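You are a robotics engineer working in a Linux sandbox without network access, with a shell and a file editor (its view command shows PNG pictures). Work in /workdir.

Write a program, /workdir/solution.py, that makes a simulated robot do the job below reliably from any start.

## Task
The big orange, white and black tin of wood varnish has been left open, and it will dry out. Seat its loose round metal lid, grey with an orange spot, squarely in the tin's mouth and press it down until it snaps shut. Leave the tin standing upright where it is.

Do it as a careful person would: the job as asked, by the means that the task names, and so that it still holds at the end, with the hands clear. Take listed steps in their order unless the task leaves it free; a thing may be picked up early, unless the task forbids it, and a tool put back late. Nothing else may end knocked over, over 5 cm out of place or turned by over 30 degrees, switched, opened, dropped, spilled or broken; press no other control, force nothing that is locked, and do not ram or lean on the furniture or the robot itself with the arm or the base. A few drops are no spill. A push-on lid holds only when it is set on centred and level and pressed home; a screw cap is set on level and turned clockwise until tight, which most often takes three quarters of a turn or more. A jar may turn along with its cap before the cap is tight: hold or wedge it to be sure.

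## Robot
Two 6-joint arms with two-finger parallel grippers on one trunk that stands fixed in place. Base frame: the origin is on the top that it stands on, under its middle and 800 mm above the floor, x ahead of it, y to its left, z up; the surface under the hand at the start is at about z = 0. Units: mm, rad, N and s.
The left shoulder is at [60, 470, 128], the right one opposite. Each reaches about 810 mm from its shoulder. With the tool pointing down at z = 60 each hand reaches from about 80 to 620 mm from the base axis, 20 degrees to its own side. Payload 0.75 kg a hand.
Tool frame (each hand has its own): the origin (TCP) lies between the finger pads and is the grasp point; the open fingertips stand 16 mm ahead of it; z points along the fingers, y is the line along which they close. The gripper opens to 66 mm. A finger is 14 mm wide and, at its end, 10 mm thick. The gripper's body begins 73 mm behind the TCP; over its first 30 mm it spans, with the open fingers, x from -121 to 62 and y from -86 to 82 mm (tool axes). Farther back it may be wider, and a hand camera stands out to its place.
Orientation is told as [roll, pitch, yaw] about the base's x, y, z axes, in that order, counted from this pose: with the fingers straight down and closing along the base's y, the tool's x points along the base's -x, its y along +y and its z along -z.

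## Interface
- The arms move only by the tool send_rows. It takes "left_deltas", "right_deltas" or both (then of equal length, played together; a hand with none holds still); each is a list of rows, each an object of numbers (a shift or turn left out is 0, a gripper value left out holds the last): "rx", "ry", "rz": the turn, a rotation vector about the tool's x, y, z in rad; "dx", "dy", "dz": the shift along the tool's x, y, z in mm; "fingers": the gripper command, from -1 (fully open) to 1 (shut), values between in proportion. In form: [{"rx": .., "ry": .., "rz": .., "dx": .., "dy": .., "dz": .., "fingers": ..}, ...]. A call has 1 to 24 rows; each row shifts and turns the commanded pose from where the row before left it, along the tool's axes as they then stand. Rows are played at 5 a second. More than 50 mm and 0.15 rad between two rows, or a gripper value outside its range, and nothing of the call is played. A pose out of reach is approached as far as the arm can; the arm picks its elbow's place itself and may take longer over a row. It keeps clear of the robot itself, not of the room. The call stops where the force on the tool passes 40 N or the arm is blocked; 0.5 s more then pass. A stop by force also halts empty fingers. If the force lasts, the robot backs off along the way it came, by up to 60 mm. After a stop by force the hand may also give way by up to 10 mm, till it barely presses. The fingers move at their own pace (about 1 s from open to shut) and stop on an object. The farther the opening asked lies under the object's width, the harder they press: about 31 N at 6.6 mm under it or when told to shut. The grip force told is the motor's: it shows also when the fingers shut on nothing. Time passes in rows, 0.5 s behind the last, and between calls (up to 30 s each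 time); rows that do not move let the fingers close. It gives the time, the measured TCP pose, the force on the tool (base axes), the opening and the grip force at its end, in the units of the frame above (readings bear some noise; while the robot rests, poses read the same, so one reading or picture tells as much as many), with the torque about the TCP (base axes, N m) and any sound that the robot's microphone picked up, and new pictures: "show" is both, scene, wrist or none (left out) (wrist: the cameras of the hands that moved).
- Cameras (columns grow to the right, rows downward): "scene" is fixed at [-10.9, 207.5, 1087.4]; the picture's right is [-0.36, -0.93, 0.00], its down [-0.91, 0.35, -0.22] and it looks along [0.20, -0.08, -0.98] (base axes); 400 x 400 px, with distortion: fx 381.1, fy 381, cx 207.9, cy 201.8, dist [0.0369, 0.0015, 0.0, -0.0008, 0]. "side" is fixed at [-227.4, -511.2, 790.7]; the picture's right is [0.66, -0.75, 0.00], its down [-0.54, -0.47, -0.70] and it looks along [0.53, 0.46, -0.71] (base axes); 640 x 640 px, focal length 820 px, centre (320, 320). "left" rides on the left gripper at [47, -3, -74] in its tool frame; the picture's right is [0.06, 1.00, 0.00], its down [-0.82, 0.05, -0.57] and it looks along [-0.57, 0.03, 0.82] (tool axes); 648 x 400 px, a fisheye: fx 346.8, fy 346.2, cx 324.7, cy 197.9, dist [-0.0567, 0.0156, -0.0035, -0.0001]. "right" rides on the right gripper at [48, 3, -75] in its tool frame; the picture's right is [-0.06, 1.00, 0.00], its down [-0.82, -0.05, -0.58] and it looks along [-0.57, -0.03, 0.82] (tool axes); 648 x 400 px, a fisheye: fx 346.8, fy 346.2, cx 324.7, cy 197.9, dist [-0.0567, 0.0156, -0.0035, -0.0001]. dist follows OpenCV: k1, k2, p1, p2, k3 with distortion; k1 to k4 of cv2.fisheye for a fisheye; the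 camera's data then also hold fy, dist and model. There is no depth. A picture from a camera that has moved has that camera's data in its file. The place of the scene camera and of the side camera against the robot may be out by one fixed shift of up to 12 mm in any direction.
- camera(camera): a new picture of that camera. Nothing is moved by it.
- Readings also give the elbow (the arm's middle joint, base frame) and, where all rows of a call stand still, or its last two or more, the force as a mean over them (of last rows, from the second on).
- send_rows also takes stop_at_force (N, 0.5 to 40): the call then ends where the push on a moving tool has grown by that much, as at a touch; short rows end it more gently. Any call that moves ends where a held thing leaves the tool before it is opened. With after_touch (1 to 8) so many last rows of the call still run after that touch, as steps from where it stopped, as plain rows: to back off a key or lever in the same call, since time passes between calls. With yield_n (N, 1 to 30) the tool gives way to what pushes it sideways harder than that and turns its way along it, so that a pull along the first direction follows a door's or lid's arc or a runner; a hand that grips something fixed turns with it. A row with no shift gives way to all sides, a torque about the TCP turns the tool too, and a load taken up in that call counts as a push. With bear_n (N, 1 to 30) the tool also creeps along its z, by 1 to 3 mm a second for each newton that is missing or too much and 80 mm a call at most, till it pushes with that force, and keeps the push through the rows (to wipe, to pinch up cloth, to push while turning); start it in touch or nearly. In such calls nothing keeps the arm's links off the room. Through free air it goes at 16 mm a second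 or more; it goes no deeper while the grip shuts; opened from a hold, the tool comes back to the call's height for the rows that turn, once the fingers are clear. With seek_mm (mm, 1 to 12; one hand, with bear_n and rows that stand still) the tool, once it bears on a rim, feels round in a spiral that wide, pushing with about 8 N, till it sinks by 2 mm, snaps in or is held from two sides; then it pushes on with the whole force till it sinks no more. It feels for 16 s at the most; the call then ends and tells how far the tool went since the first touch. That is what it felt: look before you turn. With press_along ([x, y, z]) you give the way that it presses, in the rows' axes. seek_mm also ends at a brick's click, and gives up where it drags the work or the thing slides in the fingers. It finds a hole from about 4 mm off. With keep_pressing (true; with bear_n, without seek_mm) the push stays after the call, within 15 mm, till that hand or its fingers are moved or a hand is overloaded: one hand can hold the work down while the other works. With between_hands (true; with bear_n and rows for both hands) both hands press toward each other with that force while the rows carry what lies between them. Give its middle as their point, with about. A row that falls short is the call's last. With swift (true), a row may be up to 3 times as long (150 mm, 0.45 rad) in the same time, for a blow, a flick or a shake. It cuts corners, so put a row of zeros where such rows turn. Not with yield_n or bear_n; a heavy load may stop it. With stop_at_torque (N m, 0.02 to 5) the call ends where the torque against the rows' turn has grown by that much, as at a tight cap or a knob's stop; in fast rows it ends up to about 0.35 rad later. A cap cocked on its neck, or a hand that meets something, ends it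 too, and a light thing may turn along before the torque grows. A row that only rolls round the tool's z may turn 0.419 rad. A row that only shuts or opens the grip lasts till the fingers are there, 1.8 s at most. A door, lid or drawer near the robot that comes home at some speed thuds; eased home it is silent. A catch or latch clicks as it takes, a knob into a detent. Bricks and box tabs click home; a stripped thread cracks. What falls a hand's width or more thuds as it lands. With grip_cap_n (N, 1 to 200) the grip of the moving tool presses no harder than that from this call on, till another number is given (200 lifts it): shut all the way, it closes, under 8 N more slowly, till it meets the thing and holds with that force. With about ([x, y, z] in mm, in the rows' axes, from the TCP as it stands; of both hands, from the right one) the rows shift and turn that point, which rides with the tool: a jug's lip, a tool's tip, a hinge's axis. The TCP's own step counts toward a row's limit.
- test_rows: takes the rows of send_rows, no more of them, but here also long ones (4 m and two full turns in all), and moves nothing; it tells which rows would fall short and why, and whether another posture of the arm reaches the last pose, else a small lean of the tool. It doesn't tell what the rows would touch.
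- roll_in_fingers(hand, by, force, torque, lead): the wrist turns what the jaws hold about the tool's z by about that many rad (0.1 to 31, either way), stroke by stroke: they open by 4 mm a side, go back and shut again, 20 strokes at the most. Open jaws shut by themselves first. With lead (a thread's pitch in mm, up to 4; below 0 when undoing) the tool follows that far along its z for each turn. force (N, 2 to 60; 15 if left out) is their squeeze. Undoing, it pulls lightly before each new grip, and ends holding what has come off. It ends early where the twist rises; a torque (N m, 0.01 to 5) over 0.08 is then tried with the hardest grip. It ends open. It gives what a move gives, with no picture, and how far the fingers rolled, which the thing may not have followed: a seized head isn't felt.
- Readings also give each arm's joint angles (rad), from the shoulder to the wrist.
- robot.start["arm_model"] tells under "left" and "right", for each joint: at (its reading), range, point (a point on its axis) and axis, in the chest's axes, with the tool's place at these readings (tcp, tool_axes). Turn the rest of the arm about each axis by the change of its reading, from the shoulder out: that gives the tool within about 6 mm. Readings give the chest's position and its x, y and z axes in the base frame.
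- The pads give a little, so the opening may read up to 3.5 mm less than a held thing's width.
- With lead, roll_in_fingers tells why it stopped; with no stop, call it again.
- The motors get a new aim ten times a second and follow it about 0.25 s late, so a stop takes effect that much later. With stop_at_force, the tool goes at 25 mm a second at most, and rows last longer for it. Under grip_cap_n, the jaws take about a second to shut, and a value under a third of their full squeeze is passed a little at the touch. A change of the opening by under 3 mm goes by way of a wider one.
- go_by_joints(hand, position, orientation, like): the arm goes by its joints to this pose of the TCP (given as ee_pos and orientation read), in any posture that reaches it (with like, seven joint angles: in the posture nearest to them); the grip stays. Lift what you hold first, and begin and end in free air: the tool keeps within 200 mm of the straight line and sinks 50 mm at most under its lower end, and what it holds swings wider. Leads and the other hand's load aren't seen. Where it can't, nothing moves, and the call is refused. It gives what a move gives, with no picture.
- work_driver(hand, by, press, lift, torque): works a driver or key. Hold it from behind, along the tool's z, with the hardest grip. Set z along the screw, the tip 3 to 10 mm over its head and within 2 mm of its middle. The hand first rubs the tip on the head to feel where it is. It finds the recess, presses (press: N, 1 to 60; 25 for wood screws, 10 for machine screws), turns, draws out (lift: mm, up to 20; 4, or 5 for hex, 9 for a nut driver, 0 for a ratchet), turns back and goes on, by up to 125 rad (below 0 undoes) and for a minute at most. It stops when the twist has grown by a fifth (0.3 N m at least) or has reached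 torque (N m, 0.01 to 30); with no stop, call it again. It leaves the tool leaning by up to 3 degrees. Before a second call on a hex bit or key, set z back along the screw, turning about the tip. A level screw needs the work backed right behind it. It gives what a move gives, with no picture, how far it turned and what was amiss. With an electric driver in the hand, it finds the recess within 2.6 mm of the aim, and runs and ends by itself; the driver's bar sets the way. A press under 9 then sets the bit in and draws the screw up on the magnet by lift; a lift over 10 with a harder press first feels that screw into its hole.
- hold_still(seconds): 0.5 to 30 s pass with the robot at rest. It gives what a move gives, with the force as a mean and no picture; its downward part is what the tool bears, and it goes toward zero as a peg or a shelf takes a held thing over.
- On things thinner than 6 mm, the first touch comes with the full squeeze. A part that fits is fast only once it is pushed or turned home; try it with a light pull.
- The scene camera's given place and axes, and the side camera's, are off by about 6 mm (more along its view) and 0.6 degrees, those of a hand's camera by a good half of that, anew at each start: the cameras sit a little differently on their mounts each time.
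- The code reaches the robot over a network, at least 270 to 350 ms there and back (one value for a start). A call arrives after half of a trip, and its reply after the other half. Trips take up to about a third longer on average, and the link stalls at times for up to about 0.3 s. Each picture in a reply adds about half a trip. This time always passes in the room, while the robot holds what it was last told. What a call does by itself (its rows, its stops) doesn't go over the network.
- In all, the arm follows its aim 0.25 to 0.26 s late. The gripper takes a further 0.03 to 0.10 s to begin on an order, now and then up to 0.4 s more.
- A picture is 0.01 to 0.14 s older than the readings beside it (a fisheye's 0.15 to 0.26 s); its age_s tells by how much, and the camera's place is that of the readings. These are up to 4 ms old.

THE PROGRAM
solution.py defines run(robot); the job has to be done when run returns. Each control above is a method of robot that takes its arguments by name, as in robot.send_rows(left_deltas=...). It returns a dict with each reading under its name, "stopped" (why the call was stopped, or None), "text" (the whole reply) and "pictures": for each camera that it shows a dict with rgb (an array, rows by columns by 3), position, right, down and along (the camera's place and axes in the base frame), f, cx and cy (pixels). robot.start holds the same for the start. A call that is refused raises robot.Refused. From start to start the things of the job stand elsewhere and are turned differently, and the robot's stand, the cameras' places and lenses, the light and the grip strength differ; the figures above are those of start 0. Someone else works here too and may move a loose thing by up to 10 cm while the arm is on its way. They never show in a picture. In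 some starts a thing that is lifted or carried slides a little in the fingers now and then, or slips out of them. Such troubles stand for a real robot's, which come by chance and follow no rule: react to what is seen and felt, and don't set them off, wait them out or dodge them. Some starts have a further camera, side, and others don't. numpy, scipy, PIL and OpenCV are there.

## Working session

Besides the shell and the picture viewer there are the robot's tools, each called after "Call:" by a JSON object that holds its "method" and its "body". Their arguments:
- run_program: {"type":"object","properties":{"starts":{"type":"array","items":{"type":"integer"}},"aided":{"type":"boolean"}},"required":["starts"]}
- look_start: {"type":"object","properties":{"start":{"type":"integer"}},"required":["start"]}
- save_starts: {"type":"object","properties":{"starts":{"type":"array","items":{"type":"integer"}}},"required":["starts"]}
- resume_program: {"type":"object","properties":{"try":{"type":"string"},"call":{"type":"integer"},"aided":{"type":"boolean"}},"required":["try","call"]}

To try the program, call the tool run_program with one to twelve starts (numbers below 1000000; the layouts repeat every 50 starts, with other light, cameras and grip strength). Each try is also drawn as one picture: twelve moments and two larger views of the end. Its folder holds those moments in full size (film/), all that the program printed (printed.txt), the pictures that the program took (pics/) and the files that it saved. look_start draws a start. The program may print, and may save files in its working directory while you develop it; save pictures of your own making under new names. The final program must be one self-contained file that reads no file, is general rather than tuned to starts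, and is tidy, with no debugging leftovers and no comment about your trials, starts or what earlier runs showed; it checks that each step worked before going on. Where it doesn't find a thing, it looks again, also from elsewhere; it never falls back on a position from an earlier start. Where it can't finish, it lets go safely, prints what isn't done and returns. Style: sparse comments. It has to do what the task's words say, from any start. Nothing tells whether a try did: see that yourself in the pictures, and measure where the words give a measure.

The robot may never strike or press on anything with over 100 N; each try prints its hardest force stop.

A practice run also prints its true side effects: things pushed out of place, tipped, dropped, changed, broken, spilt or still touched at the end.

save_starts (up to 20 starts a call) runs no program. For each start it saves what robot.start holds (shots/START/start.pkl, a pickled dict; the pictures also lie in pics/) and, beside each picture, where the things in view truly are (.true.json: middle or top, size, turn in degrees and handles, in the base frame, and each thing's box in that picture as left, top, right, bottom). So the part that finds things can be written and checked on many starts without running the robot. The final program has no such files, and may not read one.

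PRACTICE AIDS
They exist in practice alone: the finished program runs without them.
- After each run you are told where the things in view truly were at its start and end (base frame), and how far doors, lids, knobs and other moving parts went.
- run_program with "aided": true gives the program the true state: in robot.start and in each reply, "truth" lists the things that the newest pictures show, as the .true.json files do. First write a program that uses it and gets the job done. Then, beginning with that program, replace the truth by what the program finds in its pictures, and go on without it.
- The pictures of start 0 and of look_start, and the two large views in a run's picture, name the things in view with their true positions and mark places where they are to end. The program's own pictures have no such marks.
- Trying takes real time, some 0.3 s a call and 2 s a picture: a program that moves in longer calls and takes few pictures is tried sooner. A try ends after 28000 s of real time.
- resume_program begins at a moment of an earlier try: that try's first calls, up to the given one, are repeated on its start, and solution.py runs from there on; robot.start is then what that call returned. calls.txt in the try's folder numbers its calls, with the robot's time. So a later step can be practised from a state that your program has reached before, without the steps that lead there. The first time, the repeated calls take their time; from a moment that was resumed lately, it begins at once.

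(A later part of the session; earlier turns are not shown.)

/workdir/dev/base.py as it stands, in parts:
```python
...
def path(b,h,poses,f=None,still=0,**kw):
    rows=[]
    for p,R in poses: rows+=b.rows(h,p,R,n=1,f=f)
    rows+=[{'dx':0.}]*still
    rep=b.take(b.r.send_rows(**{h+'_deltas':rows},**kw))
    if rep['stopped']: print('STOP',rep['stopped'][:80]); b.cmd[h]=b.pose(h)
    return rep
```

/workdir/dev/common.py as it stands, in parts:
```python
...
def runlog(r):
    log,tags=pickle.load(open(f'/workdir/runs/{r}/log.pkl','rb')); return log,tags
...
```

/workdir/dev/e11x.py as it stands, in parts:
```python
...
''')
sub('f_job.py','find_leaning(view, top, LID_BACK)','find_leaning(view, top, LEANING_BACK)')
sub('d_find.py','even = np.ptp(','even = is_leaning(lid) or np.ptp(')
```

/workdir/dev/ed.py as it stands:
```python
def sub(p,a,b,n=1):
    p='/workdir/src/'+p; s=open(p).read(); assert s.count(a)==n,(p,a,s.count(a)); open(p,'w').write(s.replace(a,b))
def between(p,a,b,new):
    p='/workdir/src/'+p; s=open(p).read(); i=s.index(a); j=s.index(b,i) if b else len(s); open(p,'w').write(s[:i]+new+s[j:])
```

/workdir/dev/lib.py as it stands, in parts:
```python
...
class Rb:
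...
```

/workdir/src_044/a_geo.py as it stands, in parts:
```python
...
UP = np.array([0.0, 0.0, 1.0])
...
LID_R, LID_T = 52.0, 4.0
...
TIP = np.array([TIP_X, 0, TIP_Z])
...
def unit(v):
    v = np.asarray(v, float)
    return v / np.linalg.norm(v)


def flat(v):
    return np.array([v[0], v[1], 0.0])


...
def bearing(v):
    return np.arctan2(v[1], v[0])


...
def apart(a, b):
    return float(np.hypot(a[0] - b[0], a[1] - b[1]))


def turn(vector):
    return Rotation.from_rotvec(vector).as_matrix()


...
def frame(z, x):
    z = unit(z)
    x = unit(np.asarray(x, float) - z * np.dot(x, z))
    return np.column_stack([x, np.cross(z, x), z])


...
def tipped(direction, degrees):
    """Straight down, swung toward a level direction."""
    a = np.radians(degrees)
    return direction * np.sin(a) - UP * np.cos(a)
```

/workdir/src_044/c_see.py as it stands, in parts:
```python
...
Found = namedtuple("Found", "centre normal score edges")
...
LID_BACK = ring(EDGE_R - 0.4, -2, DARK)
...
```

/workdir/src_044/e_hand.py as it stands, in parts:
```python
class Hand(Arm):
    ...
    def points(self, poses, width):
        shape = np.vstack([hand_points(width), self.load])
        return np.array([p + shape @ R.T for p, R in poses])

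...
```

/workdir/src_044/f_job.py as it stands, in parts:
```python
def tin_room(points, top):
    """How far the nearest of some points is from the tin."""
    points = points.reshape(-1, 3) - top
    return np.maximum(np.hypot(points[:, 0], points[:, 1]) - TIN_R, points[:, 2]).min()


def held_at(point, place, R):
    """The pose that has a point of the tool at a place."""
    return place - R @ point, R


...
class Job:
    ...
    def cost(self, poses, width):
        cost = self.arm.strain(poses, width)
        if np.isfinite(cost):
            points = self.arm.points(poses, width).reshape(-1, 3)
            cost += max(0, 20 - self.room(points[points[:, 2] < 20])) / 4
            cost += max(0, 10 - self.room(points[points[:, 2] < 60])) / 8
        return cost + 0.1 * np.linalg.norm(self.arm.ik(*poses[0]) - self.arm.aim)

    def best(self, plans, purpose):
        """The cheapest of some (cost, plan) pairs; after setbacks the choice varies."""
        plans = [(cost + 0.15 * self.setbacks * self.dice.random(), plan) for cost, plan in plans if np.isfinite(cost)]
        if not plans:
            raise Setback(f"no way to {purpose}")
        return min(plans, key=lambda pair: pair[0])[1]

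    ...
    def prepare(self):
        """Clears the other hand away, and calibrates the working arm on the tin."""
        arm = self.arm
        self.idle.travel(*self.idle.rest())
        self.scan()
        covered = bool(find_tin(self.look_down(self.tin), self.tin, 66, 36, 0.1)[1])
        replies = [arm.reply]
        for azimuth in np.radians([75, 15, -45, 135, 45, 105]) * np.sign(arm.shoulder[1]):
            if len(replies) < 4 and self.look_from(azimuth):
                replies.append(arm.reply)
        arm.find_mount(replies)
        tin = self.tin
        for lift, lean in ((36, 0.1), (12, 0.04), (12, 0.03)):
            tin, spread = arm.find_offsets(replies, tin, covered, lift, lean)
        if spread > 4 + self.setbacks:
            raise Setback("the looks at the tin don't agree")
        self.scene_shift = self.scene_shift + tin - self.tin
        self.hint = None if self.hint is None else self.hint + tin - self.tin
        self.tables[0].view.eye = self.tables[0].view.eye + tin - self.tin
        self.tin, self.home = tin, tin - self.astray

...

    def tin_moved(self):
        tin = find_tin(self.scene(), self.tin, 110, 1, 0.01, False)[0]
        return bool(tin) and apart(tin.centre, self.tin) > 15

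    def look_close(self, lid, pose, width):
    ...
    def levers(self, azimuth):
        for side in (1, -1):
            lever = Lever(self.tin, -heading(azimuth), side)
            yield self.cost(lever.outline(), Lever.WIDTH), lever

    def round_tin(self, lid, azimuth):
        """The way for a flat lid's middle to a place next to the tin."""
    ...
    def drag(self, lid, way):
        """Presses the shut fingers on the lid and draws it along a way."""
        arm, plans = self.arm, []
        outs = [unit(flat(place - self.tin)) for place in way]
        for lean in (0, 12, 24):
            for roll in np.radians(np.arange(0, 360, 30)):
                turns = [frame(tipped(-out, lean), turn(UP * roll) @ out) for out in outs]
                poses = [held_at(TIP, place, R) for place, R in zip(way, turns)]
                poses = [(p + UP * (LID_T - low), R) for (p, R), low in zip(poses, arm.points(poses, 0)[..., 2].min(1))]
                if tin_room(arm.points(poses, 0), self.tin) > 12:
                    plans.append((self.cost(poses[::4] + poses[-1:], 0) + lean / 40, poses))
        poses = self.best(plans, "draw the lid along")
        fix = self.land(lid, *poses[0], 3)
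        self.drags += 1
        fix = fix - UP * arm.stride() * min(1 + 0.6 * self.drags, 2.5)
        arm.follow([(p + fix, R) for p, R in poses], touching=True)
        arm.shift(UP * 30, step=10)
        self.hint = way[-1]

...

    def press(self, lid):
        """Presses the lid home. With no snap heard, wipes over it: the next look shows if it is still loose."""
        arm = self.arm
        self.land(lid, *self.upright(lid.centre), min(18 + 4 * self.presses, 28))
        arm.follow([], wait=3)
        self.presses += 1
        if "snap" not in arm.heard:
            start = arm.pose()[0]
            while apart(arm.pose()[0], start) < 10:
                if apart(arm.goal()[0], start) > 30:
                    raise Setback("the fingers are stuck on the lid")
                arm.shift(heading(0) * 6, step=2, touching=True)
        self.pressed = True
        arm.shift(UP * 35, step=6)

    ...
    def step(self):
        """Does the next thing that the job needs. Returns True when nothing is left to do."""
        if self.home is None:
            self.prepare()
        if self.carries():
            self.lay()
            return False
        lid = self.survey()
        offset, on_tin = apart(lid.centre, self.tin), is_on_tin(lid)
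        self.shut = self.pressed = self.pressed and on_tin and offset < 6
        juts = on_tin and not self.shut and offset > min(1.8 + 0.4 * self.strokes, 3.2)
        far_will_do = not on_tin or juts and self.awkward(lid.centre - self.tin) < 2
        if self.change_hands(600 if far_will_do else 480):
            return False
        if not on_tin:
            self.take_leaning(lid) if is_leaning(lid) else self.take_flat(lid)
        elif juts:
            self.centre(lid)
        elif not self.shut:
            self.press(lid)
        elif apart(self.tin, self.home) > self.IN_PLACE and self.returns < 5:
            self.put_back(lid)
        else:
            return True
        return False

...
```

```bash
cd /workdir && cat src/c_see.py src/d_find.py; cat dev/faults.py
```

```text
WARM, DARK, EITHER, ANY = range(4)  # an edge's inner side is more orange, darker, one of these, or just differs
Edges = namedtuple("Edges", "at along across kind")
Found = namedtuple("Found", "centre normal score edges")


def ring(radius, height, kind, angles=np.arange(48) * np.pi / 24, rise=0.0):
    out = np.stack([np.cos(angles), np.sin(angles), 0 * angles], 1)
    across = out * np.cos(rise) + UP * np.sin(rise)
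    return Edges(out * radius + UP * height, np.cross(UP, out), across, np.full(len(out), kind))


def joined(parts):
    return Edges(*(np.concatenate(field) for field in zip(*parts)))


def tin_edges(eye, covered=False):
    """The edges that the tin shows to an eye, both counted from the middle of its mouth."""
    toward, away = bearing(eye), np.hypot(eye[0], eye[1])
    half = np.arccos(min(1, TIN_R / away))
    parts = [ring(MOUTH_R, 0, EITHER if covered else WARM),
             ring(RIM_R, 0, ANY, toward + np.linspace(half, 2 * np.pi - half, 72 if covered else 32))]
    if away - TIN_R > 0.2 * eye[2]:
        near = toward + np.linspace(-half, half, 24) * 0.85
        parts += [ring(BODY_R, BAND_Z, WARM, near, np.pi / 2), ring(FOOT_R, 1 - TIN_H, ANY, near[::2], -np.pi / 4)]
        for height in np.linspace(-12, 12 - TIN_H, 8):
            sides = ring(BODY_R, height, ANY, toward + np.array([-half, half]))
            parts.append(sides._replace(along=np.array([UP, UP])))
    return joined(parts)


def finger_edges(width):
    parts, s = [], np.linspace(0.2, 0.8, 8)[:, None]
    for side in (-1, 1):
        corners = np.array([[10.0, 4.2, 11.8], [8.7, 0, TIP_Z], [-1.6, 0, TIP_Z], [-2.9, 0, 5.0]])
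        corners = (corners + [0, width / 2, 0]) * [1, side, 1]
        outward = np.array([[0, 1.0, 1], [0, -1, 0], [0, -1, 0]]) * [1, side, 1]
        for a, b, out in zip(corners, corners[1:], outward):
            parts.append(Edges(a + (b - a) * s, unit(b - a) + 0 * s, unit(out) + 0 * s, np.full(len(s), DARK)))
    return joined(parts)


SPOT = ring(SPOT_R, 0, WARM)
LID_FACE = joined([ring(EDGE_R, 0, ANY), SPOT])
LID_BACK = ring(EDGE_R - 0.4, -2, DARK)
LEANING_BACK = ring(EDGE_R, -2, ANY)  # upright, it mirrors the room
TIN_TOP = joined([ring(MOUTH_R, 0, WARM), ring(RIM_R, 0, ANY)])


def sample(image, uv):
    spots = uv.reshape(-1, 2).astype(np.float32)
    spots = np.pad(spots, ((0, -len(spots) % 1024), (0, 0))).reshape(-1, 1024, 2)
    values = cv2.remap(image, spots, None, cv2.INTER_LINEAR, borderMode=cv2.BORDER_REPLICATE)
    return values.ravel()[:uv.size // 2].reshape(uv.shape[:-1])


class View:
    """A picture with its camera, and the parts of it that nothing covers."""

    def __init__(self, picture, shift=0.0, spin=np.eye(3)):
        self.eye = spin @ picture["position"] + shift
        self.axes = spin @ np.array([picture["right"], picture["down"], picture["along"]]).T
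        self.focal = np.array([picture["f"], picture.get("fy", picture["f"])])
        self.middle = np.array([picture["cx"], picture["cy"]])
        self.dist = np.array(picture.get("dist", [0] * 5), float)
        self.fisheye = picture.get("model") == "fisheye"
        rgb = cv2.GaussianBlur(picture["rgb"].astype(np.float32), (0, 0), 0.7)
        self.light = np.log(rgb.mean(2) + 15) / 0.25
        self.warm = (rgb[..., 0] - rgb[..., 2]) / 30
        self.open = np.pad(np.ones_like(self.warm)[2:-2, 2:-2], 2)

    def project(self, points):
        x, y, z = np.moveaxis((points - self.eye) @ self.axes, -1, 0)
        k = self.dist
        if self.fisheye:
            r = np.hypot(x, y) + 1e-9
            t = np.minimum(np.arctan2(r, z), 1.4)
            gain = t * np.polyval([k[3], k[2], k[1], k[0], 1], t * t) / r
            u, v = x * gain, y * gain
        else:
            x, y = x / z, y / z
            r = x * x + y * y
            gain = np.polyval([k[4], k[1], k[0], 1], r)
            u = x * gain + 2 * k[2] * x * y + k[3] * (r + 2 * x * x)
            v = y * gain + 2 * k[3] * x * y + k[2] * (r + 2 * y * y)
        return np.stack([u, v], -1) * self.focal + self.middle

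    def shows(self, points):
        return sample(self.open, self.project(points)) > 0.5

    def without(self, points, margin=2):
        view = copy.copy(self)
        view.open = self.open.copy()
        hull = cv2.convexHull(self.project(points).round().astype(np.int32))
        cv2.fillConvexPoly(view.open, hull, 0)
        cv2.polylines(view.open, [hull], True, 0, 2 * margin)
        return view

    def contrast(self, kind, inner, outer):
        warm = sample(self.warm, inner) - sample(self.warm, outer)
        light = sample(self.light, outer) - sample(self.light, inner)
        return np.choose(kind, [warm, light, np.maximum(warm, light / 2), np.abs(light)])

    def scores(self, edges, centres, axes, reach):
        """How well the edges show, from 0 to 1, at each of many poses."""
        at = centres[:, None] + edges.at @ np.swapaxes(axes, -1, -2)
        reach = max(reach, 1.3 * np.linalg.norm(centres.mean(0) - self.eye) / self.focal[0])
        across = reach * edges.across @ np.swapaxes(axes, -1, -2)
        inner, outer = self.project(at - across), self.project(at + across)
        seen = sample(self.open, (inner + outer) / 2) > 0.5
        votes = np.clip(self.contrast(edges.kind, inner, outer), -1, 1)
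        votes = np.where(edges.kind == ANY, 1.5 * votes - 0.5, votes)
        return (votes * seen).sum(1) / np.maximum(seen.sum(1) + 4, 0.5 * len(edges.at))

    def search(self, edges, centres, normals=UP[None], reach=3.0):
        scores = self.scores(edges, centres, np.array([facing(n) for n in normals]), reach)
        best = scores.argmax()
        return Found(centres[best % len(centres)], normals[best % len(normals)], scores[best], edges)

    def rate(self, edges, found, reach=2.0):
        return self.search(edges, found.centre[None], found.normal[None], reach).score

    def fit(self, edges, guess, lean=0.02, lift=20.0, reaches=(4, 3, 2, 1.5, 1.5)):
        """Refines a place and a normal; lean and lift tell how far off the normal and the height may be."""
        base, x = facing(guess.normal), np.r_[guess.centre, 0, 0]
        units = np.array([1, 1, 1, 0.01, 0.01])
        prior = 1 / np.array([20, 20, lift, lean, lean])

        def pixels(x, offset=0.0):
            return self.project(x[:3] + (edges.at + offset) @ (base @ turn([x[3], x[4], 0])).T)

        for reach in reaches:
            uv = pixels(x)
            along = pixels(x, edges.along) - uv
            normal = along[:, ::-1] * [1, -1] / np.linalg.norm(along, axis=1, keepdims=True)
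            normal *= np.sign(((pixels(x, edges.across) - uv) * normal).sum(1))[:, None]
            width = max(1.5, reach * self.focal[0] / np.linalg.norm(x[:3] - self.eye))
            steps = np.arange(-width, width, 0.25)
            line = uv[:, None] + normal[:, None] * steps[:, None]
            strength = self.contrast(edges.kind[:, None], line - normal[:, None], line + normal[:, None])
            best = (strength * np.exp(-0.5 * (steps / width) ** 2)).argmax(1)
            target = line[np.arange(len(uv)), best]
            trust = np.clip(strength[np.arange(len(uv)), best] * 2 - 0.3, 0, 1) * (sample(self.open, target) > 0.5)
            trust *= np.where(edges.kind == WARM, 4, 1)
            slopes = np.stack([((pixels(x + d) - uv) * normal).sum(1) for d in np.diag(units)], 1) / units
            step = np.zeros(5)
            for _ in range(6):
                miss = steps[best] - slopes @ step
                weighted = slopes.T * trust / (1 + (miss / max(0.5, width / 4)) ** 2)
                step = np.linalg.solve(weighted @ slopes + np.diag(prior ** 2),
                                       weighted @ steps[best] - prior ** 2 * (x - np.r_[guess.centre, 0, 0]))
            x = x + step
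        found = Found(x[:3], (base @ turn([x[3], x[4], 0]))[:, 2], 0.0, edges)
        return found._replace(score=self.rate(edges, found))


def grid(middle, half, step, heights=(0,)):
    side = np.arange(-(half // step), half // step + 1) * step
    points = np.stack(np.meshgrid(side, side, heights), -1).reshape(-1, 3)
    return middle + points[np.hypot(points[:, 0], points[:, 1]) <= half]


def outline(found, radius):
    return found.centre + ring(radius, 0, ANY).at @ facing(found.normal).T


def tin_hull(top):
    return np.vstack([top + ring(RIM_R, height, ANY).at for height in (0, -TIN_H / 2, -TIN_H)])


def levels(lift):
    return np.arange(-(lift // 12), lift // 12 + 1) * 12


def locate(view, edges, near, reach, lift):
    """The best place for a level thing within reach of a point, and within lift of its height."""
    places = grid(near, reach, 5, levels(lift))
    uv = view.project(places)
    inside = (np.abs(uv - view.middle) < view.middle + 20).all(1)
    places = places[inside & (np.hypot(places[:, 0], places[:, 1]) > POST_R + 20)]
    if not len(places):
        return Found(near, UP, 0.0, edges)
    rough = view.search(edges, places, reach=4)
    return view.search(edges, grid(rough.centre, 6, 2, np.array([-1, -0.5, 0, 0.5, 1]) * min(lift, 8)), reach=2)


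def has_spot(view, lid):
    spot, face = (sample(view.warm, view.project(outline(lid, radius))) for radius in (9, 30))
    return view.rate(SPOT, lid) > 0.55 and np.percentile(spot, 30) > np.percentile(face, 75) + 0.5


def is_lid(view, lid, expected=False):
    if lid.edges is LID_FACE:
        return lid.score > 0.5 and has_spot(view, lid)
    inside = np.vstack([outline(lid, radius) for radius in (12, 25, 38)])
    inside = inside[view.shows(inside)]
    if len(inside) < 80 or has_spot(view, lid):
        return False
    even = is_leaning(lid) or np.ptp(np.percentile(sample(view.light, view.project(inside)), (5, 95))) < 1.4
    return lid.score > (0.45 if expected else 0.55 if even else 0.7)  # the tin's shadow swallows part of its edge


def find_level(view, edges, near, reach, lift, lean, expected=False):
    """A level lid with a given side up."""
    lid = view.fit(edges, locate(view, edges, near, reach, lift), lean, lift / 4)
    if not is_lid(view, lid, expected):
        return None
    if edges is LID_FACE and is_on_tin(lid):  # there its edge is easily taken for the tin's
        return view.fit(SPOT, lid._replace(normal=UP), lean, lift / 4)._replace(edges=edges)
    return lid


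def fit_under(view, lid, lean):
    """The tin under a lid. Little of it shows, so several places are tried; the true rim has no edge beyond it."""
    view, beyond = (view.without(outline(lid, EDGE_R + margin), 1) for margin in (0.5, 3))
    under, guesses = lid.centre - UP * FACE_Z, []
    places = grid(under, TIN_R + 8, 2.5)
    scores = view.scores(tin_edges(view.eye - under, True), places, np.eye(3), 2)
    for gap in (3, 3, 3, 8, 8, 8):
        place = places[scores.argmax()]
        scores[np.linalg.norm(places - place, axis=1) < gap] = -np.inf
        edges = tin_edges(view.eye - place, True)
        guesses.append(view.fit(edges, lid._replace(centre=place), lean / 2, 0.75, (2, 1.5, 1.2)))
    return max(guesses, key=lambda tin: view.rate(tin.edges, tin, 1) - beyond.rate(ring(RIM_R + 3, 0, ANY), tin, 1) / 2)


def fit_open(view, near, reach, lift, lean):
    """The open tin. The varnish below its mouth has much the same outline, so each height is tried."""
    edges, guesses = TIN_TOP if unit(view.eye - near)[2] > 0.6 else tin_edges(view.eye - near), []
    for level in levels(lift):
        rough = view.fit(edges, locate(view, edges, near + UP * level, reach, min(lift, 6)), lean, min(lift / 2, 6))
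        guesses.append(view.fit(tin_edges(view.eye - rough.centre), rough, lean, lift / 4))
    return max(guesses, key=lambda tin: tin.score)


def find_tin(view, near, reach, lift, lean, covered=True):
    """The middle of the tin's mouth, and the lid if it lies on the tin."""
    lid = find_level(view, LID_FACE, near + UP * FACE_Z, reach + TIN_R, lift, lean) if covered else None
    tin = fit_under(view, lid, lean) if lid else fit_open(view, near, reach, lift, lean)
    return (tin if tin.score > (0.42 if lid else 0.5) else None), lid


def find_leaning(view, top, edges):
    around, tilt = (a.ravel() for a in np.meshgrid(np.radians(np.arange(0, 360, 3)), np.radians(np.arange(48, 91, 3))))
    out = np.stack([np.cos(around), np.sin(around), 0 * around], 1)
    normals = out * np.sin(tilt)[:, None] + UP * np.cos(tilt)[:, None]
    slopes = UP * np.sin(tilt)[:, None] - out * np.cos(tilt)[:, None]
    centres = top - UP * TIN_H + out * (TIN_R + 2 * LID_R * np.cos(tilt))[:, None] + slopes * LID_R + normals * FACE_Z
    sight = view.eye - centres
    shown = (sight * normals).sum(1) > 0.3 * np.linalg.norm(sight, axis=1)
    shown &= (sight * out).sum(1) > 0
    if not shown.any():
        return None
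    return refit_leaning(view, view.search(edges, centres[shown], normals[shown]))


def refit_leaning(view, lid, expected=False):
    near = view.search(lid.edges, grid(lid.centre, 8, 2, (-4, -2, 0, 2, 4)), lid.normal[None], 2)
    lid = view.fit(lid.edges, near, 0.05, 2.0)
    return lid if is_lid(view, lid, expected) else None


def find_again(view, lid):
    if is_leaning(lid):
        return refit_leaning(view, lid, True)
    return find_level(view, lid.edges, lid.centre, 20, 8, 0.02, True)


def find_lying(view, top, reach, lift, lean):
    """The lid flat on the table, either way up."""
    beside, near = view.without(tin_hull(top), 1), flat(top) + UP * FACE_Z
    return (find_level(beside, LID_FACE, near, reach, lift, lean)
            or find_level(beside, LID_BACK, near, reach, lift, lean))


def is_leaning(lid):
    return lid.normal[2] < 0.8


def is_on_tin(lid):
    return lid.centre[2] > 0.8 * TIN_H


class Table:
    """Tells bare table from the things on it, by a picture from above."""

    def __init__(self, view, top, lid, margin=1):
        for known in [tin_hull(top), flat(top) + ring(95, 0, ANY).at] + ([outline(lid, LID_R)] if lid else []):
            view = view.without(known, 3)
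        tint = view.warm * 30 / np.exp(view.light / 4)
        around = view.project(grid(flat(top), 220, 10))
        around = around[sample(view.open, around) > 0.5]
        light = sample(view.light, around)
        usual = np.percentile(light, 60)
        odd = (tint > np.median(sample(tint, around)[light >= usual]) + 0.13) | (view.light < usual - 3.6)
        odd = odd * cv2.erode(view.open, np.ones((margin, margin)))
        odd = cv2.morphologyEx(odd.astype(np.uint8), cv2.MORPH_OPEN, np.ones((2, 2), np.uint8))
        self.view, self.gap = view, cv2.distanceTransform(1 - odd, cv2.DIST_L2, 3)

    def room(self, points):
        """How far the nearest of some points is from anything else on the table, or from its near edge."""
        if not len(points):
            return np.inf
        below = points * [1, 1, 0]
        scale = np.linalg.norm(below - self.view.eye, axis=1) / self.view.focal[0]
        return min((sample(self.gap, self.view.project(below)) * scale).min(), below[:, 0].min() + 50)



_FAULTS=FAULTS
_rng=None; _todo=None
def _far(lo=30,hi=100): return heading(_rng.random()*7)*_rng.uniform(lo,hi)
def _hit(name):
    global _todo
    if _todo==name: _todo=None; return True
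_f_init=Job.__init__
def _init(self,robot):
    global _rng,_todo
    _f_init(self,robot); _rng=np.random.default_rng(int(abs(sum(robot.start['right_ee_pos'])*10))+SEED)
    _todo=_FAULTS[int(_rng.integers(len(_FAULTS)))]; print('FAULT',_todo); robot.lines.append('FAULT '+_todo)
Job.__init__=_init
_f_scan=Job.scan
def _scan(self):
    _f_scan(self)
    if _hit('scan'): d=_far(); self.tin=self.tin+d; print('by',d)
Job.scan=_scan
_f_survey=Job.survey
def _survey(self):
    lid=_f_survey(self)
    if is_on_tin(lid):
        if _hit('both'): d=_far(15,100); self.tin=self.tin+d; self.home=self.home+d; print('by',d); return lid._replace(centre=lid.centre+d)
    elif not is_leaning(lid):
        if _hit('lid'):
            d=next(d for d in iter(_far,None) if apart(lid.centre+d,self.tin)>108) if 0 else None
            while d is None or apart(lid.centre+d,self.tin)<108: d=_far(15,100)
            print('by',d); self.hint=lid.centre+d; return lid._replace(centre=lid.centre+d)
        if _hit('tin'):
            d=None
            while d is None or apart(lid.centre,self.tin+d)<108: d=_far(20,100)
            print('by',d); self.tin=self.tin+d; self.home=self.home+d
    return lid
Job.survey=_survey
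_f_raise=Job.raise_flat
def _raise(self,lid,lever):
    if _hit('late'):
        a=_rng.choice([-1,1])*_rng.uniform(0.2,0.7); R=turn(UP*a); print('by',a)
        lid=lid._replace(centre=flat(self.tin)+R@(lid.centre-flat(self.tin))); lever=Lever(self.tin,R@lever.toward,lever.side)
        def lc(l,pose,width): self.arm.travel(*pose,width=width,wait=2,show='wrist'); del self.look_close; return l
        self.look_close=lc
    return _f_raise(self,lid,lever)
Job.raise_flat=_raise
_f_lay=Job.lay
def _lay(self):
    arm=self.arm
    if _hit('slide'):
        m=arm.load.mean(0); R=turn([0,_rng.choice([-1,1])*0.3,0]); n=TIP-[0,0,10]+R@(m-TIP+[0,0,10])+[0,0,_rng.choice([-6,6])]; arm.load=arm.load+n-m; print('by',n-m)
    if _hit('tinlay'): d=_far(); self.tin=self.tin+d; self.home=self.home+d; print('by',d)
    if _hit('slip'):
        def fol(poses,*a,**k):
            del arm.follow
            n=int(_rng.integers(1,len(poses))); arm.follow(poses[:n]); arm.grip(25); arm.grip(0); print('dropped at',arm.pose()[0]); arm.follow(poses[n:],*a,**k)
        if _rng.random()<0.6: arm.move(*arm.raised(*arm.goal()),step=20)
        arm.follow=fol
    return _f_lay(self)
Job.lay=_lay
_f_pinch=Job.pinch
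def _pinch(self,*a): self._last=a; return _f_pinch(self,*a)
Job.pinch=_pinch
_f_lay2=Job.lay
def _lay2(self):
    arm=self.arm
    if hasattr(self,'_last') and _hit('flip'):
        lid,top,side,flip,entry,pitch,splay=self._last; sign=np.sign(_f_pinch(self,*self._last)[0][3][1][:,1]@lid.normal); c=[]
        m=arm.load.mean(0)
        for s in(1,-1):
            for f in(1,-1):
                for pi in (30,40,50,60,70,80):
                    R=_f_pinch(self,lid,top,s,f,entry,pi,0)[0][3][1]; p=lid.centre+lid.normal*5-R@m
                    if np.sign(R[:,1]@lid.normal)!=sign and tin_room(p+hand_points(16)@R.T,top)>2: c.append((arm.strain([(p,R)],24),p,R))
        c=[x for x in c if np.isfinite(x[0])]
        if c:
            _,p,R=min(c,key=lambda x:x[0]); arm.travel(p+UP*25+flat(lid.normal)*30,R); arm.move(p+UP*1,step=5,touching=True); arm.grip(18); arm.load=arm.load[:0]; arm.shift(-R[:,2]*40,step=5); print('flipped'); return
    return _f_lay2(self)
Job.lay=_lay2
```

```bash
cd /workdir && diff -r src src_044 && echo same; ls runs | tail -40 | tr '\n' ' '; echo; ls runs/*_start24110 runs/*_start27643; cat dev/sq.py
```

```text
same
043_start25805 043_start26221 043_start27001 043_start27113 043_start27214 043_start27320 043_start27425 043_start27529 043_start27643 043_start27745 044_start25805 044_start26112 044_start27320 044_start27529 044_start27643 044_start27810 044_start27933 044_start28035 045_start28100 045_start28202 045_start28303 045_start28404 045_start28507 045_start28609 045_start28711 045_start28815 045_start28916 045_start29017 045_start29118 045_start29219 046_start623 046_start624 046_start627 046_start628 046_start631 046_start634 046_start638 046_start640 046_start641 046_start647 
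runs/041_start24110:
calls.txt
film
film.png
log.pkl
pics
printed.txt
solution.py
stages.txt

runs/043_start27643:
calls.txt
film
film.png
log.pkl
pics
printed.txt
solution.py
stages.txt

runs/044_start27643:
calls.txt
film
film.png
log.pkl
pics
printed.txt
solution.py
stages.txt
import glob,re,sys,numpy as np
for f in sorted(sum([glob.glob('../runs/%s*/stages.txt'%a) for a in sys.argv[1:]],[])):
    seq=[];pend=False;home=''
    for l in open(f).read().splitlines():
        w=l.split()
        if not w: continue
        if w[0]=='HEARD': pend=True
        elif w[0]=='STOP': seq.append('STOP')
        elif w[0] in('centre','press','put_back','lay','drag','raise_flat','take_leaning'):
            seq.append(w[0][:2]+('!' if pend else '')); pend=False
        elif w[0]=='survey':
            m=re.search(r'F \[\s*(\S+)\s+(\S+)\s+120',l)
            if m: seq.append('%.1f'%np.hypot(float(m[1]),float(m[2])))
    print(f.split('/')[2][9:],' '.join(seq))
```

```bash
cd /workdir && cat dev/lib.py; cat dev/spy.py; cat runs/046_start623/stages.txt | cut -c1-220
```

```text
from common import *
import time
for f in sorted(glob.glob('../src/[a-z]_*.py')): exec(open(f).read())
np.set_printoptions(precision=1, suppress=True, linewidth=200)
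STARTS=(1,4,6,13,16,19,24,25,44,49)
class Rb:
    def __init__(s,start): s.start=start
def draw(im,v,e,f,col,k=1):
    P=f.centre+e.at@facing(f.normal).T
    for u,ok in zip(v.project(P),v.shows(P)):
        if ok: cv2.circle(im,tuple(int(round((a+.5)*k-.5)) for a in u),1,col,-1)
def lidnormal(t,tin):
    if t['tilt']<5 or t['tilt']>175: return UP
    u=unit(flat(np.array(t['centre'])-tin)); a=np.radians(t['tilt']); return u*np.sin(a)+UP*np.cos(a)
def replay(r):
    log,tags=runlog(r); return log,tags
def hand_at(log,st):
    H=Hand(Rb(log[0]),'right'); H.offset,H.mount=st[0],st[1]; return H
def pics(log,a=0,b=None):
    return [i for i in range(a,(b or len(log)-1)+1) if 'right' in (log[i].get('pictures') or {})]


import pickle, time, traceback
np.set_printoptions(precision=1, suppress=True, linewidth=200)
class Spy:
    def __init__(s,r): s.r=r; s.start=r.start; s.Refused=r.Refused; s.log=[r.start]; s.tags=[]; s.lines=[]
    def __getattr__(s,n):
        def f(*a,**k):
            rep=getattr(s.r,n)(*a,**k); s.log.append(rep)
            if rep.get('stopped'): print('STOP',len(s.log)-1,rep['stopped'][:100]); s.lines.append('STOP %d %s'%(len(s.log)-1,rep['stopped'][:100]))
            if rep.get('heard'): s.lines.append('HEARD %d %s'%(len(s.log)-1,rep['heard']))
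            return rep
        return f
    def thing(s,name):
        for rep in s.log[::-1]:
            for t in (rep.get('truth') or []):
                if t['name']==name: return t
def _wrap(name):
    f=getattr(Job,name)
    def g(self,*a,**k):
        b=self.robot; n0=len(b.log); r=None
        st=(self.arm.offset.copy(),self.arm.mount.copy(),self.tin,self.scene_shift.copy())
        try:
            r=f(self,*a,**k); return r
        finally:
            b.tags.append((name,n0,len(b.log)-1,st)); m=''
            T,L=b.thing('wood varnish tin'),b.thing('lid')
            if name=='prepare': m='off %s'%np.degrees(self.arm.offset)
            if name=='survey' and r:
                m='%s %s t%.0f home %s'%('F' if r.edges is LID_FACE else 'B',r.centre-flat(self.tin),np.degrees(np.arccos(r.normal[2])),(self.tin-self.home)[:2])
                if T and L: m+=' | %s t%d'%(np.array(L['centre'])-flat(T['centre']),L['tilt'])
            if name=='look_close' and r: m='fix %s %.2f'%(r.centre-a[0].centre,r.score)
            if name in('raise_flat','take_leaning'): m='open %.1f'%self.arm.read('opening')
            b.lines.append('%s %d %s'%(name,len(b.log)-1,m))
    setattr(Job,name,g)
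for _n in ('prepare','survey','look_close','drag','raise_flat','take_leaning','lay','centre','press','put_back'): _wrap(_n)
_run=run
def run(robot):
    b=Spy(robot)
    try: _run(b)
    except Exception: traceback.print_exc(limit=-4); print(traceback.format_exc(limit=-4))
    open('stages.txt','w').write('\n'.join(b.lines)+'\n'); print(' '.join(t[0][:4] for t in b.tags if t[0] not in('survey','look_close','prepare')))
    pickle.dump((b.log,b.tags),open('log.pkl','wb'))
FAULT scan
prepare 7 off [-0.  -0.4 -0.1  1.4  0.6  1.4]
survey 8 B [142.5 -29.2   3. ] t0 home [-0.4  0.3] | [143. -30.   2.] t180
look_close 10 
drag 10 
survey 12 B [143.  -28.9   3. ] t0 home [-0.  -0.1] | [143. -30.   2.] t180
look_close 14 fix [-0.   1.9  0.8] 0.88
drag 21 
survey 23 B [115.1  32.2   3. ] t0 home [-0.4  0.5] | [116.  32.   2.] t180
look_close 25 
raise_flat 25 open 47.9
survey 28 B [115.   32.5   3. ] t0 home [-0.3  0.4] | [116.  32.   2.] t180
look_close 30 fix [-0.   1.8  2.1] 0.88
raise_flat 46 open 2.1
lay 66 
survey 70 B [-20.8 138.3   3. ] t1 home [-21.2  -6.5] | [-23. 140.   2.] t180
drag 70 
survey 71 B [-22.3 140.3   3. ] t0 home [-21.2  -7.1] | [-23. 140.   2.] t180
drag 71 
survey 72 B [-22.1 140.    3. ] t0 home [-21.5  -6.4] | [-23. 140.   2.] t180
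drag 72 
survey 73 B [-21.6 139.    3. ] t1 home [-21.5  -6.5] | [-23. 140.   2.] t180
drag 73 
survey 74 B [-22.  139.2   3. ] t0 home [-21.2  -7. ] | [-23. 140.   2.] t180
drag 74 
```

```bash
cd /workdir/dev && cat common.py | head -40; cat > q17.py <<'E'
from lib import *
log,tags=runlog('046_start623')
t=[t for t in tags if t[0]=='drag'][-3]; st=t[3]
J=Job(Rb(log[0])); J.arm.offset,J.arm.mount=st[0],st[1]; J.tin=st[2]; arm=J.arm
print(J.tin)
c=flat(J.tin)+[-22,140,3]
lid=Found(c,UP,1,LID_BACK); start=bearing(c-J.tin)
for az in start+np.radians(np.arange(-170,180,20)):
    way,sw=J.round_tin(lid,az); cost,lever=min(J.levers(az),key=lambda p:p[0])
    way=[p+UP*LID_T for p in way]; outs=[unit(flat(p-J.tin)) for p in way]; n=0;n0=0;n1=0
    for lean in (0,12,24):
        for roll in np.radians(np.arange(0,360,30)):
            turns=[frame(tipped(-o,lean),turn(UP*roll)@o) for o in outs]
            poses=[held_at(TIP,p,R) for p,R in zip(way,turns)]
            ok=tin_room(arm.points(poses,0),J.tin)>12
            n0+=ok and np.isfinite(J.cost(poses[:1],0)); n1+=ok and np.isfinite(J.cost(poses[-1:],0))
            n+=ok and np.isfinite(J.cost(poses[::4]+poses[-1:],0))
    print('%.0f'%np.degrees(az),'%.1f'%cost,'first',n0,'last',n1,'all',n, 'min r %.0f'%min(np.hypot(*p[:2]) for p in way))
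E
OMP_NUM_THREADS=1 python3 q17.py
```

```text
import pickle,json,glob,os,numpy as np,cv2
from PIL import Image
def load(i):
    s=pickle.load(open(f'/workdir/shots/{i}/start.pkl','rb'))
    th={}
    for f in glob.glob(f'/workdir/shots/{i}/pics/*.true.json'):
        for t in json.load(open(f))['things']: th[t['name']]=t
    return s,th
def proj(p,P):
    P=np.atleast_2d(np.array(P,float))-np.array(p['position'])
    x,y,z=P@np.array(p['right']),P@np.array(p['down']),P@np.array(p['along'])
    m=p.get('model');d=p.get('dist')
    if m=='fisheye':
        r=np.hypot(x,y)+1e-9;t=np.arctan2(r,z)
        td=t*(1+d[0]*t**2+d[1]*t**4+d[2]*t**6+d[3]*t**8)
        u,v=x/r*td,y/r*td
    else:
        u,v=x/z,y/z
        if d is not None:
            r2=u*u+v*v;k=1+d[0]*r2+d[1]*r2**2+d[4]*r2**3
            u,v=u*k+2*d[2]*u*v+d[3]*(r2+2*u*u),v*k+d[2]*(r2+2*v*v)+2*d[3]*u*v
    return np.stack([p['f']*u+p['cx'],p.get('fy',p['f'])*v+p['cy']],1)
def sheet(ims,cols,path):
    h=max(i.shape[0] for i in ims);w=max(i.shape[1] for i in ims)
    rows=(len(ims)+cols-1)//cols
    S=np.zeros((rows*h,cols*w,3),np.uint8)
    for k,i in enumerate(ims):
        S[k//cols*h:k//cols*h+i.shape[0],k%cols*w:k%cols*w+i.shape[1]]=i
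    Image.fromarray(S).save(path)
def label(im,t):
    im=np.ascontiguousarray(im)
    cv2.putText(im,str(t),(3,14),0,0.5,(0,0,0),3);cv2.putText(im,str(t),(3,14),0,0.5,(255,255,0),1)
    return im
def crop(p,P,mm,size):
    uv=proj(p,P)[0];d=np.linalg.norm(np.array(P)-p['position']);r=mm*p['f']/d
    s=size/(2*r)
    M=np.array([[s,0,size/2-uv[0]*s],[0,s,size/2-uv[1]*s]])
    return cv2.warpAffine(p['rgb'],M,(size,size),flags=cv2.INTER_CUBIC)
def ortho(p,c,half,res,n=None):
    g=np.arange(-half,half,res)+res/2
[106.5 -95.  117. ]
-71 0.2 first 0 last 10 all 0 min r 96
-51 0.2 first 0 last 11 all 0 min r 96
-31 0.2 first 0 last 11 all 0 min r 96
-11 0.2 first 0 last 11 all 0 min r 96
9 0.3 first 0 last 10 all 0 min r 96
29 1.6 first 0 last 10 all 0 min r 96
49 inf first 0 last 10 all 0 min r 96
69 inf first 0 last 10 all 0 min r 96
89 inf first 0 last 3 all 0 min r 96
109 inf first 0 last 0 all 0 min r 71
129 inf first 0 last 0 all 0 min r 39
149 inf first 0 last 0 all 0 min r 25
169 inf first 0 last 0 all 0 min r 18
189 inf first 0 last 4 all 0 min r 15
209 1.0 first 0 last 11 all 0 min r 12
229 0.3 first 0 last 10 all 0 min r 11
249 inf first 0 last 10 all 0 min r 9
269 inf first 0 last 9 all 0 min r 8
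```

```bash
cd /workdir/dev && cat > q17.py <<'E'
from lib import *
log,tags=runlog('046_start623')
t=[t for t in tags if t[0]=='drag'][-3]; st=t[3]
J=Job(Rb(log[0])); J.arm.offset,J.arm.mount=st[0],st[1]; J.tin=st[2]; arm=J.arm
c=flat(J.tin)+[-22,140,3]
lid=Found(c,UP,1,LID_BACK); start=bearing(c-J.tin)
for az in np.radians([9,-31]):
  for aside in (0,15,30):
    way,sw=J.round_tin(lid,az)
    way=[p+UP*LID_T+unit(flat(c))*aside for p in way]; outs=[unit(flat(p-J.tin)) for p in way]; n=0;n0=0;n1=0
    for lean in (0,12,24):
        for roll in np.radians(np.arange(0,360,30)):
            turns=[frame(tipped(-o,lean),turn(UP*roll)@o) for o in outs]
            poses=[held_at(TIP,p,R) for p,R in zip(way,turns)]
            ok=tin_room(arm.points(poses,0),J.tin)>12
            n0+=ok and np.isfinite(J.cost(poses[:1],0)); n1+=ok and np.isfinite(J.cost(poses[-1:],0))
            n+=ok and np.isfinite(J.cost(poses[::4]+poses[-1:],0))
    print('%.0f'%np.degrees(az),aside,'first',n0,'last',n1,'all',n)
E
OMP_NUM_THREADS=1 python3 q17.py
```

```text
9 0 first 0 last 10 all 0
9 15 first 2 last 17 all 2
9 30 first 8 last 21 all 8
-31 0 first 0 last 11 all 0
-31 15 first 1 last 14 all 1
-31 30 first 4 last 17 all 4
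```

```bash
cd /workdir/dev && cat > /tmp/e1.py <<'E'
import sys; sys.path.insert(0,'/workdir/dev')
from ed import *
between('f_job.py','''        """Presses the shut fingers on the lid and draws it along a way."""''','''        poses = self.best(plans, "draw the lid along")''','''        """Presses the shut fingers on the lid, off its middle if the post is too near, and draws it along a way."""
        arm, plans = self.arm, []
        outs = [unit(flat(place - self.tin)) for place in way]
        for aside, lean, roll in itertools.product((0, 30), (0, 12, 24), np.radians(np.arange(0, 360, 30))):
            turns = [frame(tipped(-out, lean), turn(UP * roll) @ out) for out in outs]
            poses = [held_at(TIP, place + unit(flat(way[0])) * aside, R) for place, R in zip(way, turns)]
            poses = [(p + UP * (LID_T - low), R) for (p, R), low in zip(poses, arm.points(poses, 0)[..., 2].min(1))]
            if tin_room(arm.points(poses, 0), self.tin) > 12:
                plans.append((self.cost(poses[::4] + poses[-1:], 0) + lean / 40 + aside / 5, poses))
''')
sub('f_job.py','''        if spread > 4 + self.setbacks:
''','''        if spread > 4 + self.setbacks or self.tin_moved(8 + 4 * self.setbacks):
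''')
sub('f_job.py','''    def tin_moved(self):
''','''    def tin_moved(self, by=15):
''')
sub('f_job.py','''apart(tin.centre, self.tin) > 15
''','''apart(tin.centre, self.tin) > by
''')
sub('f_job.py','''        if "snap" not in arm.heard:
''','''        if not self.snapped():
''')
sub('f_job.py','''    def press(self, lid):
''','''    def snapped(self):
        return "snap" in self.arm.heard + self.idle.heard

    def press(self, lid):
''')
sub('f_job.py','''        juts = on_tin and not self.shut and offset > min(1.8 + 0.4 * self.strokes, 3.2)
''','''        juts = on_tin and not self.shut and offset > (5 if self.snapped() else min(1.8 + 0.4 * self.strokes, 3.2))
''')
E
python3 /tmp/e1.py && cat ../runs/0{39,41,42,45,46}*/stages.txt | grep HEARD | cut -d' ' -f3- | sort | uniq -c; python3 sq.py 041 042 045 046 | grep -c . ; python3 sq.py 041 042 043 044 045 046 | grep 'ce!'
```

```text
     54 snap
      1 thud
46
24110 dr ra la 30.8 ce! 2.2 ce 2.0 pr 2.2 pu 2.3
27643 ta la 33.7 ce! 2.1 pr 2.7 pu 2.5
628 ra la 33.7 ce! 3.0 ce 2.9 ce 2.8 pr 2.8 pu 3.3
641 dr dr ra la 34.2 ce! 1.9 pr 3.6 pu 1.9
```

```bash
cd /workdir/dev && cat > q18.py <<'E'
from lib import *
import sys
for r in sys.argv[1:]:
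    log,tags=runlog(r); last=None
    for i,rep in enumerate(log):
        th={t['name']:t for t in (rep.get('truth') or [])}
        if rep.get('heard'): print(r,i,'HEARD',rep['heard'])
        if 'lid' in th and 'wood varnish tin' in th and th['lid']['centre'][2]>100:
            L,T=th['lid'],th['wood varnish tin']
            s=(tuple(np.array(L['centre'])-T['centre']),L['tilt'])
            if s!=last: print(r,i,np.array(s[0]),L['tilt'],T['tilt'])
            last=s
    print({k:v for k,v in L.items() if k!='box'})
E
OMP_NUM_THREADS=1 python3 q18.py 046_start628 046_start641 046_start624 046_start627
```

```text
046_start628 28 [118. -38. 136.] 48 0
046_start628 29 [  98. -105.  159.] 34 0
046_start628 31 [33. -1. 96.] 14 0
046_start628 32 [32. -2. 77.] 13 0
046_start628 33 [32. -2. 66.] 13 0
046_start628 34 [33. -2. 62.] 7 0
046_start628 35 [33. -2. 60.] 0 0
046_start628 43 [ 3. -1. 60.] 0 0
046_start628 44 HEARD snap
046_start628 45 [ 3.  0. 60.] 0 0
046_start628 60 [ 3. -1. 60.] 0 0
046_start628 61 [ 3.  0. 60.] 0 0
046_start628 80 [ 2.  0. 60.] 0 0
046_start628 81 [ 3.  0. 60.] 0 0
{'name': 'lid', 'centre': [87.0, -165.0, 119.0], 'size': [105.0, 105.0, 4.0], 'yaw': -169.0, 'tilt': 0, 'foot_top_z': [117.0, 121.0]}
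046_start641 42 [123.  35. 133.] 49 0
046_start641 43 [-21. -67. 145.] 26 0
046_start641 44 [-52. -52. 174.] 13 0
046_start641 46 [-29. -14.  93.] 13 0
046_start641 47 [-28. -15.  76.] 13 0
046_start641 48 [-29. -15.  65.] 12 0
046_start641 49 [-30. -15.  62.] 7 0
046_start641 50 [-30. -15.  60.] 0 0
046_start641 59 [-3. -1. 60.] 0 0
046_start641 60 HEARD snap
046_start641 61 [-3.  0. 60.] 0 0
046_start641 81 [-3. -1. 60.] 0 0
046_start641 82 [-3.  0. 60.] 0 0
{'name': 'lid', 'centre': [87.0, -179.0, 119.0], 'size': [105.0, 105.0, 4.0], 'yaw': -3.0, 'tilt': 0, 'foot_top_z': [117.0, 121.0]}
046_start624 30 [  3. 135. 124.] 60 0
046_start624 31 [ 125. -183.  196.] 90 0
046_start624 32 [ 121. -195.  196.] 89 0
046_start624 33 [ 26. -16. 142.] 53 0
046_start624 34 [-70.  56. 168.] 15 0
046_start624 36 [-9.  6. 93.] 15 0
046_start624 37 [-9.  6. 77.] 15 0
046_start624 38 [-9.  5. 66.] 15 0
046_start624 39 [-10.   5.  62.] 7 0
046_start624 40 [-10.   5.  60.] 1 0
046_start624 41 [-10.   5.  60.] 0 0
046_start624 48 [-3.  1. 60.] 0 0
046_start624 49 [-2.  1. 60.] 0 0
046_start624 50 [ 0.  0. 60.] 0 0
046_start624 59 HEARD snap
046_start624 63 [ 0.  1. 60.] 0 0
046_start624 64 [ 0.  0. 60.] 0 0
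{'name': 'lid', 'centre': [196.0, -223.0, 119.0], 'size': [105.0, 105.0, 4.0], 'yaw': -97.0, 'tilt': 0, 'foot_top_z': [118.0, 121.0]}
046_start627 29 [  40. -119.  139.] 48 0
046_start627 30 [   1. -116.  182.] 13 0
046_start627 32 [  5. -33.  91.] 14 0
046_start627 33 [ -1. -34.  75.] 14 0
046_start627 34 [  0. -33.  66.] 13 0
046_start627 35 [  0. -34.  62.] 5 0
046_start627 36 [  0. -34.  60.] 0 0
046_start627 45 [ 2. -3. 60.] 0 0
046_start627 46 [ 0. -3. 60.] 0 0
046_start627 47 [ 0.  1. 60.] 0 0
046_start627 56 HEARD snap
046_start627 61 [ 0.  0. 60.] 0 0
{'name': 'lid', 'centre': [165.0, -55.0, 119.0], 'size': [105.0, 105.0, 4.0], 'yaw': 176.0, 'tilt': 0, 'foot_top_z': [118.0, 121.0]}
```

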